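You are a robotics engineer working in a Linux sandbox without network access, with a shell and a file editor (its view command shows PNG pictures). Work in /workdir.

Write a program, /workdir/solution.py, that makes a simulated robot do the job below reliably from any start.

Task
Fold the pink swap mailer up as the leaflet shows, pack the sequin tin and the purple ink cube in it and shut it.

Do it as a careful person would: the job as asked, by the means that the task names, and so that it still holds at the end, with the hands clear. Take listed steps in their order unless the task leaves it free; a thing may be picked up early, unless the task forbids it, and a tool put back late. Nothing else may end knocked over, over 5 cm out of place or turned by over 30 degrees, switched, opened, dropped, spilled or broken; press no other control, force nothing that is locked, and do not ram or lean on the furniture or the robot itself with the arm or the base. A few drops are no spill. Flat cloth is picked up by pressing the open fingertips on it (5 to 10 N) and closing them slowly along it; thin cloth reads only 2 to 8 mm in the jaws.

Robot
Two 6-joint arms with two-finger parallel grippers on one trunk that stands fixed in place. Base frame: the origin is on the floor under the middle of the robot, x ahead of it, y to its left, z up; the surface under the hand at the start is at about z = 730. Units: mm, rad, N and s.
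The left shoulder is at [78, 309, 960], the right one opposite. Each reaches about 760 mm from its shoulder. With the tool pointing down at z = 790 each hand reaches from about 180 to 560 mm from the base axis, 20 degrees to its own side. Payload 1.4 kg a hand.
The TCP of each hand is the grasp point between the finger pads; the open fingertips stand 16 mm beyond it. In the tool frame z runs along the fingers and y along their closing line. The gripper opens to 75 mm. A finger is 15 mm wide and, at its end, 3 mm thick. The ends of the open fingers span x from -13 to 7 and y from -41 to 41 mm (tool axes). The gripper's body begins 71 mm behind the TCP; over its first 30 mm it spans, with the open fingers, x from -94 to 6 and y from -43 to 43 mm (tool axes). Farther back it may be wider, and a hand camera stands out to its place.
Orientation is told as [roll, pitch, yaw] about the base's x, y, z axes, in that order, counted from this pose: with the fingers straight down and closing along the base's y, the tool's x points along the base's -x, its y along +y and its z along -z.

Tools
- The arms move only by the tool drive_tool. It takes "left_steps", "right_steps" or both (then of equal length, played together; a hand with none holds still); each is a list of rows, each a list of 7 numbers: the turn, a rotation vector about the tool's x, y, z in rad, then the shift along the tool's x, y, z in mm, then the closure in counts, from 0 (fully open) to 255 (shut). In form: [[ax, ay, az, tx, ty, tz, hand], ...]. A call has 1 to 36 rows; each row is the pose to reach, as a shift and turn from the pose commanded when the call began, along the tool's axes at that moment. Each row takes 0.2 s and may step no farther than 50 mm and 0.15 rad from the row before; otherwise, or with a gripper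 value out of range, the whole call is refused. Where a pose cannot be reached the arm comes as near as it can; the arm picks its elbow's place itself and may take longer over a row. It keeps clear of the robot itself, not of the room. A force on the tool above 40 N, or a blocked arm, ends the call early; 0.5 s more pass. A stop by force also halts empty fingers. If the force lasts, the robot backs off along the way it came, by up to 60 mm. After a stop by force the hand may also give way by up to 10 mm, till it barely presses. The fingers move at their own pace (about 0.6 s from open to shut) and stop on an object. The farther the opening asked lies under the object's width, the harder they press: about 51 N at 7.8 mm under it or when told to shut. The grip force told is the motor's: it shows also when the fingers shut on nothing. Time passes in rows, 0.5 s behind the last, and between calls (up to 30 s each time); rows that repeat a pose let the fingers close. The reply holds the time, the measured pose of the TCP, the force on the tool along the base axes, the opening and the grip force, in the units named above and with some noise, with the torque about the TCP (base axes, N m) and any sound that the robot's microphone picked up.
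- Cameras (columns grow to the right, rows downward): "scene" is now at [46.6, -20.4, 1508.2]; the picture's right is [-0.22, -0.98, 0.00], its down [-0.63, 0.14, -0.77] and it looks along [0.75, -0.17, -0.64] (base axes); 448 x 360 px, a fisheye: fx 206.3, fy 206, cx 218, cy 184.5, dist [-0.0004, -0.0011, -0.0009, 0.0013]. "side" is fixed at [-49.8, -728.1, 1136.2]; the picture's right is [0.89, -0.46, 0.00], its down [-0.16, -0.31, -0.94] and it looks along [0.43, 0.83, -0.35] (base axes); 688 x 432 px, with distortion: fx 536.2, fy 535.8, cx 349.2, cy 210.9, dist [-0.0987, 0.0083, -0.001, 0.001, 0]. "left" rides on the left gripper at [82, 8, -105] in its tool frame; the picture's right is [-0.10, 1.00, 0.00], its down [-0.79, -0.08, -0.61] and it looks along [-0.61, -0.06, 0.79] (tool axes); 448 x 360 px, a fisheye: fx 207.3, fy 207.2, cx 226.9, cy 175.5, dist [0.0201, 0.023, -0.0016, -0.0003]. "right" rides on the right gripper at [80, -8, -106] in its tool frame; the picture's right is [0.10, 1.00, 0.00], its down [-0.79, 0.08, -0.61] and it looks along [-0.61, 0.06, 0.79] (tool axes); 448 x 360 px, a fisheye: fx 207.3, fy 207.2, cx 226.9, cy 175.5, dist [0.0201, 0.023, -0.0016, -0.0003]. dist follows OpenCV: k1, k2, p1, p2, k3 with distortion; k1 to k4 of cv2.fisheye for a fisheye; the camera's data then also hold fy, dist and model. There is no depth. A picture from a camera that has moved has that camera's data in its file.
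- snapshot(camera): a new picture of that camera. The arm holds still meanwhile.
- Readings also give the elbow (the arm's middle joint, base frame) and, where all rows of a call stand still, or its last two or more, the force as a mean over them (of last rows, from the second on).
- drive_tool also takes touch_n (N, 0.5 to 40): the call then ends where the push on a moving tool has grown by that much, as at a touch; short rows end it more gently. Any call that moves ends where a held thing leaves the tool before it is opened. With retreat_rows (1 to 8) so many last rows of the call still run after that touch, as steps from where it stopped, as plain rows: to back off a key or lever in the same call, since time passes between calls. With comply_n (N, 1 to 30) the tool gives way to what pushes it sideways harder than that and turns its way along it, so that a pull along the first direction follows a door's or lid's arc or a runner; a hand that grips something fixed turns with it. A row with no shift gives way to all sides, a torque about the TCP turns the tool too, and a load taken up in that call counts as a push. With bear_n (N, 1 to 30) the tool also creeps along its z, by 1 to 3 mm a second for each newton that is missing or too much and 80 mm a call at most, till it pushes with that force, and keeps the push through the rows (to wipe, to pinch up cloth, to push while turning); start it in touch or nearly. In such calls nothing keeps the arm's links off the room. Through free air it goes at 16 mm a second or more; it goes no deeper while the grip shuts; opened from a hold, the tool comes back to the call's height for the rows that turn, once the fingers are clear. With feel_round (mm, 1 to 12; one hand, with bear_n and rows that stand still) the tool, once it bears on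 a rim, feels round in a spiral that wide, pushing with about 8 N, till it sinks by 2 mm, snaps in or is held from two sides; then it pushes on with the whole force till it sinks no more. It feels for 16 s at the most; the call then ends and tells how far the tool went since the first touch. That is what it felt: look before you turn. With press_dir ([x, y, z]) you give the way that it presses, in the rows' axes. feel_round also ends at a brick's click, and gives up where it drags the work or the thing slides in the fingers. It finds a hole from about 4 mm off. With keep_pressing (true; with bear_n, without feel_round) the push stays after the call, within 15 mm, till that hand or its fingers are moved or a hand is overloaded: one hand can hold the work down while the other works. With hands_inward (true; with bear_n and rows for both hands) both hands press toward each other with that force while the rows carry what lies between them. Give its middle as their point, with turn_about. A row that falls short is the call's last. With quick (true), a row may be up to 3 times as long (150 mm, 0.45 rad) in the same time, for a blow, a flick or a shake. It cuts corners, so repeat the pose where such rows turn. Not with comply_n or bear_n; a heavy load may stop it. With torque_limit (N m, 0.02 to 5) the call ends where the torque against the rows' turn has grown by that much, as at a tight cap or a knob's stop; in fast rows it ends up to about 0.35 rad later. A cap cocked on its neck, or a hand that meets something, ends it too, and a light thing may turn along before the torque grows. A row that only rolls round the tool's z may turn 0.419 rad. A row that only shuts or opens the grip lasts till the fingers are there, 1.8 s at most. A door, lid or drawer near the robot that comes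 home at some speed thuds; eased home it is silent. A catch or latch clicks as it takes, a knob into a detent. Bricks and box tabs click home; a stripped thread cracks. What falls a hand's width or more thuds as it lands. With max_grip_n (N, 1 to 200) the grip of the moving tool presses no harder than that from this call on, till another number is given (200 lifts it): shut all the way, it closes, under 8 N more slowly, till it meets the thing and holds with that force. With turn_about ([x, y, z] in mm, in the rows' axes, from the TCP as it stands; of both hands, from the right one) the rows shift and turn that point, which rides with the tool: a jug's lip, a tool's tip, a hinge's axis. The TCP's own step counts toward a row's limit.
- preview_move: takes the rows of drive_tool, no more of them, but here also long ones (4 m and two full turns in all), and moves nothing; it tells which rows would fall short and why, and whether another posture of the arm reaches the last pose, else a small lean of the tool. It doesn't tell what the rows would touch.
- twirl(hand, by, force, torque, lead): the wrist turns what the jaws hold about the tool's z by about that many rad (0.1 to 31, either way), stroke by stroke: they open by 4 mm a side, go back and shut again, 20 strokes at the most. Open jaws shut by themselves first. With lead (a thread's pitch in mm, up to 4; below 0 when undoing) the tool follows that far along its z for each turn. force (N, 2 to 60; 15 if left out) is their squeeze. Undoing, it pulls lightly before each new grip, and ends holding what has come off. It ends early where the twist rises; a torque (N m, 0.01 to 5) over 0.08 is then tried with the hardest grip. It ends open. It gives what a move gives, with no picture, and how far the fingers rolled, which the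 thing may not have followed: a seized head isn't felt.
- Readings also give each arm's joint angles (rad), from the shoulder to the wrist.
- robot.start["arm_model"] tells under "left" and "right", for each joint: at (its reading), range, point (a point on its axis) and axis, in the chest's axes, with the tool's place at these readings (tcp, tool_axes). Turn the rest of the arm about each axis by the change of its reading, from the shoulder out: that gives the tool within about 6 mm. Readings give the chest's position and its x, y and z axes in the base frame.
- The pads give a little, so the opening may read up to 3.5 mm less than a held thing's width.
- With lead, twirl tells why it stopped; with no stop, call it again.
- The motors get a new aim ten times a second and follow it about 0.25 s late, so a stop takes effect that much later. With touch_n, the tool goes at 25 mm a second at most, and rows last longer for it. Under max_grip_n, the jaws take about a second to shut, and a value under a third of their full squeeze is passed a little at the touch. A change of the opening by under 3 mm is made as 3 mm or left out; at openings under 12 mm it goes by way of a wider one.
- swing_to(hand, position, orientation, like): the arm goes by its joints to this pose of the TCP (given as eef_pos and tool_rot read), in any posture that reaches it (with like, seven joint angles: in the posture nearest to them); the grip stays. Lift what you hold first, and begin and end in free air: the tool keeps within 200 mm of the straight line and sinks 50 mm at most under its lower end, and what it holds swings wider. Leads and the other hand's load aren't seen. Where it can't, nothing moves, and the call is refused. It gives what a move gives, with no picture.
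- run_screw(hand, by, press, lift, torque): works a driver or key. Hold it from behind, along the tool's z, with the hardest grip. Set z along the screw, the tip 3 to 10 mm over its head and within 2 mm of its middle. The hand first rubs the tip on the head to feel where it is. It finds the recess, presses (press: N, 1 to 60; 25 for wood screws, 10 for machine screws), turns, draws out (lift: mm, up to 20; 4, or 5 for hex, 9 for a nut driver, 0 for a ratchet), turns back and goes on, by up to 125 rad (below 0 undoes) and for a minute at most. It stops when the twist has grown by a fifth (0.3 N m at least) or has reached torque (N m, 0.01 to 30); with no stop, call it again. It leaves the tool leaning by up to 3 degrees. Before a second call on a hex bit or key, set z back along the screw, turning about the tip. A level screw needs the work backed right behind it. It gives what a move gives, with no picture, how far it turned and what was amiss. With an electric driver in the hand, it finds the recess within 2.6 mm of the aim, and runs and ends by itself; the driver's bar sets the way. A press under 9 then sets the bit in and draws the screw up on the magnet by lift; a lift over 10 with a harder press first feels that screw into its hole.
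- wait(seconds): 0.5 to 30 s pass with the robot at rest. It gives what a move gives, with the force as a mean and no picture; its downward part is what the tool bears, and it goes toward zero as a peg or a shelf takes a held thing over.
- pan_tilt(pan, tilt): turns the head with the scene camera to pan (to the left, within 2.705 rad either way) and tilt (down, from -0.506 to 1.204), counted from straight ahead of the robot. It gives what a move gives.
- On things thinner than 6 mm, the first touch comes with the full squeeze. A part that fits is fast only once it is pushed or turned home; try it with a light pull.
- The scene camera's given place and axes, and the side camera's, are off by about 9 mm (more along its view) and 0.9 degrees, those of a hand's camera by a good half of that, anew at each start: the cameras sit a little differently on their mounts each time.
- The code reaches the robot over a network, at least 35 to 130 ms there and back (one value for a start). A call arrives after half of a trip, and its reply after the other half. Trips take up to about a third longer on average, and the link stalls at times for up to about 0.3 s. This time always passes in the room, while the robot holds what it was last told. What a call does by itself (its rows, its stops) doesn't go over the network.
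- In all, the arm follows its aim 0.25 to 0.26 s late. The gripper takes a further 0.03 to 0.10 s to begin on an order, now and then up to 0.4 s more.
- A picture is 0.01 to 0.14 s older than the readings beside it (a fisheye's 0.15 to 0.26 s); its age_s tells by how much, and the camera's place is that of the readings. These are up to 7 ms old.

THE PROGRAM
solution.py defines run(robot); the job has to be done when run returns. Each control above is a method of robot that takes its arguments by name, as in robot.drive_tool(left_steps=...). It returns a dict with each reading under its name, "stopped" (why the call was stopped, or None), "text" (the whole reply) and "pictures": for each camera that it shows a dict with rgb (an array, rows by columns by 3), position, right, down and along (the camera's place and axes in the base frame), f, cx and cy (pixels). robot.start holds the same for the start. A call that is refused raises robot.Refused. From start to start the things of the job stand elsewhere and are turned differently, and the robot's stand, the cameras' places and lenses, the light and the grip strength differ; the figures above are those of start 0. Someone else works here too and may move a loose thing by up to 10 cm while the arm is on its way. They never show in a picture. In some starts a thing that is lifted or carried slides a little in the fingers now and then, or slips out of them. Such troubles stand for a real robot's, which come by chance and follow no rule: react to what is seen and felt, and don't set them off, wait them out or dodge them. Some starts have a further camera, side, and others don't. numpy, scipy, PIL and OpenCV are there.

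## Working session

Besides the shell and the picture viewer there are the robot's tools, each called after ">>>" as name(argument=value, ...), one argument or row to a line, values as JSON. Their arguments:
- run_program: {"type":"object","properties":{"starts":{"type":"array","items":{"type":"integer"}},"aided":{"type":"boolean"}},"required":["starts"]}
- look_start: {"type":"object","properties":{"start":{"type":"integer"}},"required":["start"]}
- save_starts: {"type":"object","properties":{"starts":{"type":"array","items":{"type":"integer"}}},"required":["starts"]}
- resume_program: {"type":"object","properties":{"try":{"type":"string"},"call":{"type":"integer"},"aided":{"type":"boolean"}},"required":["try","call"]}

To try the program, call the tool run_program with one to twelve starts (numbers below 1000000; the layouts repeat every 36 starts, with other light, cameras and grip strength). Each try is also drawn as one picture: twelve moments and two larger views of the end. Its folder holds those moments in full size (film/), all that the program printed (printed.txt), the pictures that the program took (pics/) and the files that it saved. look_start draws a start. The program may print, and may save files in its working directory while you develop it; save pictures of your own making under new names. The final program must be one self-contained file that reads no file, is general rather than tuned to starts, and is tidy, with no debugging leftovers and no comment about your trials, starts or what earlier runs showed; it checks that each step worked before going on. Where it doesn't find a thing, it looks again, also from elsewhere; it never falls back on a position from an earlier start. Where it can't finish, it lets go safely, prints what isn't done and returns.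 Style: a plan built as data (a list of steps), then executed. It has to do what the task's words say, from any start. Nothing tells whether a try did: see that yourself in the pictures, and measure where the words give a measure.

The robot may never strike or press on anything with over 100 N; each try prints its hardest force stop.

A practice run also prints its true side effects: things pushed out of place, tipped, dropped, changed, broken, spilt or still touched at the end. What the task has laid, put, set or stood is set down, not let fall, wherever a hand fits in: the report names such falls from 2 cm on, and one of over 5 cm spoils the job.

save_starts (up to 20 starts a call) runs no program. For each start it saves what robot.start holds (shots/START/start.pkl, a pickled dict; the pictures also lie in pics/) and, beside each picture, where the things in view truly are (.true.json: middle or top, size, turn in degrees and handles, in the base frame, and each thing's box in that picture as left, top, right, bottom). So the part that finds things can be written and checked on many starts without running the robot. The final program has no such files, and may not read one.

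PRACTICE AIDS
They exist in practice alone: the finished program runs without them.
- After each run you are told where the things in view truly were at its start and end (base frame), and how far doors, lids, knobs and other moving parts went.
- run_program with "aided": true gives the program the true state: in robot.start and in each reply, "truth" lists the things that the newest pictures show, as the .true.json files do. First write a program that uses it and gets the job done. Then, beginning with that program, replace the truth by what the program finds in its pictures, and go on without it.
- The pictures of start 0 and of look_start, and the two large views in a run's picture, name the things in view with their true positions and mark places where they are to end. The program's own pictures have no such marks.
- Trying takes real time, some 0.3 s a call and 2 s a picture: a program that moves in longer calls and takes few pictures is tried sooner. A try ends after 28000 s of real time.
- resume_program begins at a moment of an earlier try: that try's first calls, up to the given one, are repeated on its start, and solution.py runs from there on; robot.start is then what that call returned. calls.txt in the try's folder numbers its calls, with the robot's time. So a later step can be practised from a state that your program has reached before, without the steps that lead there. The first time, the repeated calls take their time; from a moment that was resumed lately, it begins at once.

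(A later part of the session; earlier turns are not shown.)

```bash
cd /workdir && wc -l src/*.py && ls dev
```

```text
   99 src/10_base.py
  104 src/20_arm.py
   99 src/30_card.py
  140 src/40_view.py
   34 src/45_things.py
  167 src/50_belief.py
  183 src/60_motion.py
  183 src/70_job.py
  100 src/80_setup.py
   85 src/82_things.py
  126 src/84_walls.py
  106 src/86_sides.py
  116 src/88_lid.py
   77 src/99_plan.py
 1619 total
__pycache__
box.py
build.sh
cal.pkl
cal1.py
cal2.py
cal3.py
coll.pkl
collfit.py
dry.py
ed.py
exp.py
fing.py
harness.py
kin.py
lg.sh
main.py
olddata.py
prim.py
sheet.jpg
sm.py
stiff.txt
study.txt
tmpl.py
util.py
v1.py
vdata.py
viz.py
wrap.py
```

```bash
cd /workdir && cat src/10_base.py src/20_arm.py src/30_card.py src/40_view.py
```

```text
"""Folds a flat mailer into a box, packs a tin and an ink cube in it and shuts it.

The arms are soft and their readings are off, so one running estimate (Belief) holds the errors
of both arms and of the head camera together with the mailer's place and its 16 crease angles,
and every picture refines it. The job itself is the list PLAN at the end of this file.

Lengths are in mm, forces in N, joint angles in rad and all other angles in degrees. The mailer's
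own frame lies under the middle of its base: x to its right, y to its back (the lid's side), z up.
"""
import itertools
from collections import namedtuple
from functools import lru_cache

import cv2
import numpy as np
from scipy.optimize import least_squares
from scipy.spatial.transform import Rotation

HANDS = ("left", "right")
SIDE = {"left": -1, "right": 1}
TABLE = 730.0
X, Y, Z = np.eye(3)
CELL = 5  # of the map of the table
GROUND = np.stack(np.broadcast_arrays(np.arange(100, 900, CELL)[:, None], np.arange(-650, 650, CELL), TABLE), -1)


class Trouble(Exception):
    """A step cannot go on as it was meant to."""


def first(choices, lack):
    for choice in choices:
        return choice
    raise Trouble(lack)


# ---------------------------------------------------------------- geometry

def pose(place=(0, 0, 0), axes=np.eye(3)):
    T = np.eye(4)
    T[:3, :3], T[:3, 3] = axes, place
    return T


def inv(T):
    return pose(-T[:3, :3].T @ T[:3, 3], T[:3, :3].T)


def apply(T, points):
    return np.asarray(points, float) @ T[:3, :3].T + T[:3, 3]


def spin(vector):
    return cv2.Rodrigues(np.asarray(vector, float))[0]


def turn(axis, degrees):
    return spin(axis * np.radians(degrees))


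def rotvec(R):
    return Rotation.from_matrix(R).as_rotvec()


def blend(A, B, t):
    axes = spin(t * rotvec(B[:3, :3] @ A[:3, :3].T)) @ A[:3, :3]
    return pose(A[:3, 3] + t * (B[:3, 3] - A[:3, 3]), axes)


def on_table(x, y, yaw=0):
    return pose((x, y, TABLE), turn(Z, yaw))


def cell(points):
    """The rows and columns of the table's map in which the points lie."""
    index = np.round((np.asarray(points)[..., :2] - GROUND[0, 0, :2]) / CELL).astype(int)
    return tuple(np.clip(index, 0, np.subtract(GROUND.shape[:2], 1)).T)


def cs(degrees):
    return np.array([np.cos(np.radians(degrees)), np.sin(np.radians(degrees))])


def heading(v):
    return np.degrees(np.arctan2(v[1], v[0]))


def wrap(degrees, period=360):
    return (degrees + period / 2) % period - period / 2


def norm(v):
    return np.linalg.norm(v, axis=-1)


def unit(v):
    return v / (norm(v)[..., None] + 1e-12)


# ---------------------------------------------------------------- the arms

SHOULDER = {"left": np.array([60., 300, 960]), "right": np.array([60., -300, 960])}
LINKS = np.array([(0, 0, 0), (20, 0, 0), (0, 0, 264), (-60, 0, 245), (0, 0, 74), (0, 0, 0), (44, 0, 166.)])
AXES = np.array([Z, Y, Y, Y, X, Z, 0 * Z])
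LIMITS = np.array([(-2.5, 2.5), (-1.536, 2.059), (.035, 3.054), (-1.536, 1.536), (-1.536, 1.536), (-2.059, 2.059)])
MID_POSTURE = np.array([0, .7, 1.4, .7, 0, 0, 0])
STIFFNESS = np.array([80, 80, 80, 10, 10, 10]) * 1000.  # of the joints, N mm per rad
SWAY = np.array([500, 450, 350, 250, 200, 100])  # about how far each joint moves the hand, mm per rad
NO_ERROR = np.zeros((7, 8))  # for each joint and the tool: a turn, a shift, a gain and a sag
TIP = np.array([1.25, 0, 16])  # middle of the fingers' end, in the tool frame

# Balls (x, y, z, radius) that cover the arm, by the index of the frame that carries them.
BALLS = {index: np.array(balls, float) for index, balls in {
    6: [(1, 0, 10, 7), (-6, 0, -14, 13), (-20, 0, -45, 24), (-6, 32, -78, 10), (-6, -32, -78, 10),
        (-86, 33, -78, 11), (-86, -33, -78, 11), (-44, 0, -85, 32), (-44, 0, -120, 33), (-44, 0, -155, 33),
        (10, 0, -120, 10), (35, 0, -120, 7), (60, 0, -120, 7), (88, 0, -118, 20)],
    3: [(-3, 12, 9, 39), (-3, -12, 9, 39), (-72, 12, 55, 22), (-72, -12, 55, 22), (-72, 12, 89, 22),
        (-72, -12, 89, 22), (-35, 0, 57, 31)],
    2: [(-48, 0, 196, 34), (-46, 0, 145, 34), (-34, 0, 87, 40), (-8, 0, 31, 36)],
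    1: [(0, 0, z, 38) for z in (60, 110, 160, 210, 264)]}.items()}
RADII = np.concatenate([balls[:, 3] for balls in BALLS.values()])
BEHIND_PALM = slice(7, None)


def arm_frames(hand, q, error=NO_ERROR):
    """The frames of the six joints and of the tool."""
    q = np.append(q, 0)
    bend = q - MID_POSTURE
    angles = q + error[:, 6] * bend + error[:, 7] * bend ** 2 / 2
    T, frames = pose(SHOULDER[hand]), []
    for link, axis, angle, e in zip(LINKS, AXES, angles, error):
        T = T @ pose(link + e[3:6], spin(e[:3]) @ spin(axis * angle))
        frames.append(T)
    return frames


def joints_for(hand, T):
    """The joint angles that read as tool pose T, and how far they are from the nearest limit."""
    R = T[:3, :3]
    wrist = T[:3, 3] - R @ LINKS[6] - SHOULDER[hand]
    swing = np.arctan2(wrist[1], wrist[0])
    out, across, up = spin(-swing * Z) @ R
    pitch = np.arctan2(out[2], up[2]) % (2 * np.pi)
    r = np.hypot(*wrist[:2]) - LINKS[1, 0] - LINKS[4, 2] * np.sin(pitch)
    z = wrist[2] - LINKS[4, 2] * np.cos(pitch)
    upper, fore = norm(LINKS[2:4])
    cosine = (r * r + z * z - upper ** 2 - fore ** 2) / (2 * upper * fore)
    bend = np.arccos(np.clip(cosine, -1, 1))
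    lift = np.arctan2(r, z) - np.arctan2(fore * np.sin(bend), upper + fore * np.cos(bend))
    elbow = bend + np.arctan2(-LINKS[3, 0], LINKS[3, 2])
    q = np.array([swing, lift, elbow, pitch - lift - elbow, -np.arcsin(np.clip(across[2], -1, 1)),
                  np.arctan2(across[0], across[1])])
    return q, min(*(q - LIMITS[:, 0]), *(LIMITS[:, 1] - q), bend - .2 - max(cosine - 1, 0))


def levers(frames, point):
    """How the point moves with each joint (6 x 3)."""
    F = np.array(frames[:6])
    return np.cross(np.einsum("jab,jb->ja", F[:, :3, :3], AXES[:6]), point - F[:, :3, 3])


def error_jacobian(frames, q):
    """How the tool turns and shifts with each of the arm's errors (6 x 56)."""
    J = np.zeros((6, 7, 8))
    for j, (F, bend) in enumerate(zip(frames, np.append(q, 0) - MID_POSTURE)):
        before = frames[j - 1][:3, :3] if j else np.eye(3)
        axis, reach = F[:3, :3] @ AXES[j], frames[-1][:3, 3] - F[:3, 3]
        J[:3, j, :3], J[3:, j, :3], J[3:, j, 3:6] = before, np.cross(before.T, reach).T, before
        J[:, j, 6:] = np.outer(np.r_[axis, np.cross(axis, reach)], [bend, bend ** 2 / 2])
    return J.reshape(6, -1)


def error_spread():
    spread = np.tile([.0067] * 3 + [.9] * 3 + [.008, .0055], (7, 1))
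    spread[:, :3] = np.hypot(spread[:, :3], AXES * np.radians([1.5, 2, 2, 4, 4, 5, 0])[:, None])
    spread[0, 3:6], spread[6, :3], spread[6, 3:6] = 8, .01, 3
    return spread.ravel()


def arm_balls(frames):
    return np.vstack([apply(frames[index], balls[:, :3]) for index, balls in BALLS.items()])


def gap_between(a, b):
    return (norm(a[:, None] - b) - RADII - RADII[:, None]).min()


def gap_to_pedestal(balls):
    beyond = balls[:, ::2] - (164, 865)
    return (norm(np.maximum(beyond, 0)) + np.minimum(beyond.max(1), 0) - RADII).min()


@lru_cache(None)
def gripper_parts(gap):
    """Points on the two fingers and on the palm, in the tool frame."""
    finger = np.array([(x, min(gap / 2 + y, max(43, gap / 2 + 12)), 16 - back)
                       for back in (0, 6, 12, 20, 28, 38, 48, 58, 68, 78)
                       for x in np.linspace(-4 - .95 * back, 6.5, 2 + back // 12)
                       for y in (0, np.interp(back, (0, 28, 68, 87), (2.4, 7.5, 24, 28)))])
    palm = np.array([(x, y, z) for x in np.linspace(-94, 8, 8) for y in np.linspace(-46, 46, 8) for z in (-66, -88)])
    return finger, finger * (1, -1, 1), np.vstack([palm, [(-20, -36, -140), (-20, 36, -140)]])


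# ---------------------------------------------------------------- the mailer

Panel = namedtuple("Panel", "name parent hinge outline")


def cut_panels():
    """The panels as they lie in the flat blank, each after the one that it hangs on."""
    def mirrored(points):
        return [(-x, y) for x, y in points[::-1]]

    middle = [("base", None, (0, 0), [(80.8, -51), (80.8, 51)]),
              ("front", "base", (0, -51), [(4.5, -89), (10.3, -95), (11, -98.7), (78.5, -98.7), (78.5, -51)]),
              ("back", "base", (0, 51), [(78.5, 51), (78.5, 99)]),
              ("lid", "back", (0, 99), [(72.3, 99), (72.3, 198.5)]),
              ("tuck", "lid", (0, 198.5), [(67.8, 198.5), (67.8, 218), (65.2, 227.9), (58, 236.5), (46, 240.4)])]
    panels = [Panel(name, parent, hinge, half + mirrored(half)) for name, parent, hinge, half in middle]
    ear = [(78.5, 53), (121, 53), (124.4, 57), (124.4, 82), (100, 96), (78.5, 97.5)]
    wing = [(72.3, 101), (85.3, 106), (93, 113.1), (99.6, 121.7), (105.3, 130.8), (111.6, 143), (111.6, 180),
            (72.3, 193.5)]
    inner = [(133.7, -48.7), (179, -45.8), (179, -11), (181.5, -8), (181.5, 8), (179, 11), (179, 45.8), (133.7, 48.7)]
    for side, sign in SIDE.items():
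        for name, parent, hinge, outline in (
                ("front_ear", "front", 78.5, [(x, -y) for x, y in ear[::-1]]),
                ("back_ear", "back", 78.5, ear),
                ("wing", "lid", 72.3, wing),
                ("outer", "base", 80.8, [(80.8, -52.3), (128.8, -52.3), (128.8, 52.3), (80.8, 52.3)]),
                ("top", side + "_outer", 128.8, [(128.8, -49), (133.7, -49), (133.7, 49), (128.8, 49)]),
                ("inner", side + "_top", 133.7, inner)):
            panels.append(Panel(f"{side}_{name}", parent, (sign * hinge, 0), outline if sign > 0 else mirrored(outline)))
    return panels


class Card:
    """The shape of the mailer: where its panels, faces and edges are for given crease angles."""

    def __init__(self):
        panels = cut_panels()
        self.names = [panel.name for panel in panels]
        self.parents = [0] + [self.names.index(panel.parent) for panel in panels[1:]]
        self.hinges = np.array([(*panel.hinge, 0) for panel in panels], float)
        self.axes = np.cross(unit(self.hinges), Z)
        self.moves_with = np.eye(len(panels))
        self.labels = np.full((1000, 1000), -1, np.int16)
        self.sides = np.tile([0, 0, 1e3], (len(panels), 12, 1))
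        self.rims, marks = [], []
        for k, panel in enumerate(panels):
            self.moves_with[k] = np.maximum(self.moves_with[k], self.moves_with[self.parents[k]])
            outline = np.array(panel.outline, float)
            cv2.fillPoly(self.labels, [np.int32(np.round(2 * outline + 500))], k)
            hull = cv2.convexHull(np.float32(outline))[:, 0]
            outward = unit(np.roll(hull, -1, 0) - hull)[:, ::-1] * (1, -1)
            self.sides[k, :len(hull)] = np.c_[outward, (outward * hull).sum(1)]
            rim = []
            for a, b in zip(outline, np.roll(outline, -1, 0)):
                rim += [(*p, 0) for p in np.linspace(a, b, int(norm(b - a) / 15) + 2)[:-1]]
                count = int(norm(b - a) / 6)
                marks += [(k, *(a + (b - a) * (i + .5) / count), 0, *unit(b - a), 0) for i in range(count)]
            self.rims.append(np.array(rim))
        marks = np.array(marks)
        owner, parents = marks[:, 0].astype(int), np.array(self.parents)
        beside = self.label_at(marks[:, 1:4] + 1.5 * np.cross(marks[:, 4:], Z))
        keep = (beside <= 0) | (parents[beside] != owner)
        self.owner, self.marks, self.along = owner[keep], marks[keep, 1:4], marks[keep, 4:]
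        self.on_crease = (beside == parents[owner])[keep]

    def label_at(self, flat):
        cell = np.clip(np.nan_to_num(2 * flat[..., :2] + 500.5), 0, 999).astype(int)
        return self.labels[cell[..., 1], cell[..., 0]]

    def frames(self, box, angles):
        """For each panel, the motion from the flat blank to the base frame."""
        frames = [box @ pose(.75 * Z)]
        for parent, hinge, axis, angle in zip(self.parents[1:], self.hinges[1:], self.axes[1:], angles):
            R = turn(axis, angle)
            frames.append(frames[parent] @ pose(hinge - R @ hinge, R))
        return np.array(frames)

    @staticmethod
    def flatten(frames, points):
        return (points - frames[:, None, :3, 3]) @ frames[:, :3, :3]

    def distances(self, frames, points):
        """From each panel to each point."""
        flat = self.flatten(frames, points)
        beside = (flat[..., :2] @ self.sides[..., :2].transpose(0, 2, 1) - self.sides[:, None, :, 2]).max(2)
        return np.hypot(np.maximum(beside, 0), flat[..., 2])

    def hides(self, frames, points, eye):
        flat, eye = self.flatten(frames, points), self.flatten(frames, eye[None])
        share = flat[..., 2] / (flat[..., 2] - eye[..., 2] + 1e-9)
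        hit = self.label_at(flat + share[..., None] * (eye - flat)) == np.arange(len(frames))[:, None]
        return (hit & (share > 0) & (share < 1) & (abs(flat[..., 2]) > .9)).any(0)


CARD = Card()
CREASES = CARD.names[1:]
MIDDLE, SWEEP = 40 * Y, 205  # the circle that holds the flat blank


# ---------------------------------------------------------------- pictures

Edges = namedtuple("Edges", "panel point pixel normal outer")
# Tints, as weights for the logarithms of red, green and blue.
ROSY, PURPLE, TEAL = np.float32([(.6, -1, .4), (0, -1, 1), (-1, .3, .7)])


def sample(image, pixels):
    pixels = np.float32(pixels)
    return cv2.remap(image, pixels[..., 0], pixels[..., 1], cv2.INTER_LINEAR)


def distance_to(cells):
    return CELL * cv2.distanceTransform(np.uint8(~cells), cv2.DIST_L2, 5).clip(0, 1e3)


class View:
    """One picture from a fisheye camera. T is where that camera is believed to have been."""

    def __init__(self, name, data, q=None):
        self.name, self.q, self.rgb = name, q, data["rgb"]
        self.focal, self.centre = np.array([data["f"], data["fy"]]), np.array([data["cx"], data["cy"]])
        self.lens = np.r_[np.asarray(data["dist"])[::-1], 1]
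        axes = Rotation.from_matrix(np.column_stack([data["right"], data["down"], data["along"]])).as_matrix()
        self.T = self.told = pose(data["position"], axes)
        self.smooth = cv2.GaussianBlur(np.float32(self.rgb), (0, 0), .7)
        red, green, blue = cv2.split(self.smooth)
        self.layers = cv2.merge([red, .6 * red + .4 * blue - green])
        self.logs = np.log(self.smooth + 12)
        self.pink = np.clip((np.minimum(self.logs @ ROSY, self.logs @ PURPLE + .25) - .05) / .1, -1, 1)
        self.pink *= np.minimum(self.smooth.max(2) / 30, 1)
        rows, columns = np.indices(red.shape)
        in_lens = np.hypot(columns - self.centre[0], rows - self.centre[1]) < 1.1 * self.focal[0]
        glare = cv2.morphologyEx(np.uint8((red > 248) & (green > 232)), cv2.MORPH_OPEN, np.ones((5, 5)))
        self.known = np.float32(in_lens & (glare == 0))

    def project(self, points, T=None):
        local = apply(inv(self.T if T is None else T), points)
        angle = np.minimum(np.arctan2(norm(local[..., :2]), local[..., 2]), 2)
        return self.centre + self.focal * unit(local[..., :2]) * (angle * np.polyval(self.lens, angle ** 2))[..., None]

    def hide_arm(self, frames, gap, own):
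        """Marks the pixels that an arm covers as telling nothing."""
        for part in gripper_parts(round(gap)):
            points = apply(frames[-1], part)
            if apply(inv(self.T), points)[:, 2].min() > 0:
                hull = cv2.convexHull(np.int32(self.project(points)))
                cv2.fillPoly(self.known, [hull], 0)
                cv2.polylines(self.known, [hull], True, 0, 3 if own else 5)
        if not own:
            balls = arm_balls(frames)[BEHIND_PALM]
            for ball, pixel, radius in zip(apply(inv(self.T), balls), self.project(balls), RADII[BEHIND_PALM]):
                size = self.focal[0] * (radius + 8) / norm(ball)
                if ball[2] > 0:
                    cv2.circle(self.known, (int(pixel[0]), int(pixel[1])), int(size), 0, -1)

    def silhouette(self, frames):
        mask = np.zeros(self.pink.shape, np.uint8)
        pixels = np.int32(16 * self.project(np.vstack([apply(F, rim) for F, rim in zip(frames, CARD.rims)])))
        for rim in np.split(pixels, np.cumsum([len(rim) for rim in CARD.rims])[:-1]):
            if norm(rim / 16 - self.centre).min() < 1.2 * self.focal[0]:
                cv2.fillPoly(mask, [rim], 255, shift=4)
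        return mask

    def edges(self, frames, angles, mask):
        """The points on the card's rims and bent creases that this picture should show."""
        F, eye = frames[CARD.owner], self.T[:3, 3]
        point = np.einsum("nab,nb->na", F[:, :3, :3], CARD.marks) + F[:, :3, 3]
        point += .5 * F[:, :3, 2] * np.sign(((eye - point) * F[:, :3, 2]).sum(1))[:, None]
        pixel = self.project(point)
        along = self.project(point + np.einsum("nab,nb->na", F[:, :3, :3], CARD.along)) - pixel
        normal = unit(along)[:, ::-1] * (1, -1)
        flanks = pixel[:, None] + np.array([-2.5, 2.5])[:, None] * normal[:, None]
        card = sample(mask, flanks) > 127
        keep = (card.any(1) & (sample(self.known, flanks).min(1) > .9) & ~CARD.hides(frames, point, eye)
                & ~(CARD.on_crease & (abs(angles[CARD.owner - 1]) < 30)))
        normal[~card[:, 0]] *= -1
        return Edges(CARD.owner[keep], point[keep], pixel[keep], normal[keep], ~card.all(1)[keep])

    def seek(self, edges, reach):
        """For each edge point: how far off the edge shows within its reach (pixels), and how plainly (0 to 1)."""
        reach = np.broadcast_to(reach, len(edges.pixel))[:, None]
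        steps = np.arange(-np.ceil(reach.max()) - 2, np.ceil(reach.max()) + 2.1, .5)
        spots = edges.pixel[:, None] + steps[:, None] * edges.normal[:, None]
        values, pink, known = sample(self.layers, spots), sample(self.pink, spots), sample(self.known, spots)
        drop = values[:, 1:-5] - values[:, 5:-1]
        inner = abs(drop[..., 0]) / (values[:, 3:-3, 0].mean(1, keepdims=True) + 20) / .2
        outer = drop[..., 1] / (values[:, :-6, 0] + 20) / .1 * (pink[:, :-6] > -.3) * (pink[:, 6:] < .8)
        strength = np.where(edges.outer[:, None], outer, inner) * (known[:, :-6] * known[:, 6:] > .9)
        before, here, after = strength[:, :-2], strength[:, 1:-1], strength[:, 2:]
        offset = steps[4:-4] + np.clip(.25 * (after - before) / (2 * here - before - after + 1e-6), -.25, .25)
        plain = np.minimum(here, 1) * (here >= before) * (here >= after) * (abs(offset) <= reach)
        best = np.arange(len(plain)), (plain * (1 - .5 * (offset / reach) ** 2)).argmax(1)
        return offset[best], plain[best]

    def likeness(self, frames, angles):
        """How well the mailer in that shape explains this picture."""
        mask = self.silhouette(frames)
        pixels_per_mm = self.focal[0] / max(norm(frames[0, :3, 3] - self.T[:3, 3]), 170)
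        score = float((self.pink * self.known)[mask > 0].sum()) / (40 * pixels_per_mm)
        edges = self.edges(frames, angles, mask)
        if len(edges.pixel):
            offset, plain = self.seek(edges, 3)
            score += pixels_per_mm * (plain * (1 - offset ** 2 / 14) - .35).sum()
        return score

    def slopes(self, points, normals):
        """How far each point's picture moves along its normal for a shift along x, y and z."""
        moved = self.project(points[:, None] + .1 * np.eye(3)) - self.project(points)[:, None]
        return 10 * (moved * normals[:, None]).sum(2)


def camera_mount(view, mount, gap):
    """Where a hand camera truly sits, from the outline of its own open fingers."""
    marks = []
    for sign in (1, -1):
        marks += [(6.5, sign * (gap / 2 + np.interp(z, (-52, -12, 16), (24.6, 7.7, 2.5))), z, 0, sign, .17 + .23 * (z < -12))
                  for z in np.r_[np.linspace(13, -9, 8), np.linspace(-18, -44, 8)]]
        marks += [(-4 - .95 * (16 - z), sign * gap / 2, z, 0, -sign, 0) for z in np.linspace(13, 2, 8)]
        marks += [(6.5, sign * (gap / 2 + y), 16, 0, 0, 1) for y in (.8, 1, 1.2, 1.4)]
    points, outward = np.hsplit(np.array(marks), 2)
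    along = np.where(outward[:, 2:] == 0, (.95, 0, 1), np.cross(X, outward))
    grey, shift = cv2.GaussianBlur(np.float32(view.rgb).mean(2), (0, 0), .5), np.zeros(3)
    for stage, reach in enumerate((9, 5, 10, 3, 3)):
        T = pose(shift) @ mount
        pixel = view.project(points, T)
        normal = unit(view.project(points + .1 * along, T) - pixel)[:, ::-1] * (1, -1)
        normal *= np.sign(((view.project(points + .1 * outward, T) - pixel) * normal).sum(1))[:, None]
        steps = np.arange(-reach - 2, reach + 2.01, .25)
        values = sample(grey, pixel[:, None] + steps[:, None] * normal[:, None])
        rise = (values[:, 12:-4] - values[:, 4:-12]) * (values[:, :-16] < 90)
        near = abs(np.arange(rise.shape[1]) - rise.argmax(1)[:, None]) < 8
        weight = np.maximum(rise - .6 * rise.max(1, keepdims=True), 0) * near + 1e-9
        found = pixel + (weight @ steps[8:-8] / weight.sum(1))[:, None] * normal
        use = (rise.max(1) > 15) & ((outward[:, 2] < 1) | (stage > 1))
        shift = least_squares(lambda s: np.r_[((view.project(points, pose(s) @ mount) - found) * normal).sum(1)[use], s / 8],
                              shift, loss="soft_l1", f_scale=.5).x
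    return pose(shift) @ mount
```

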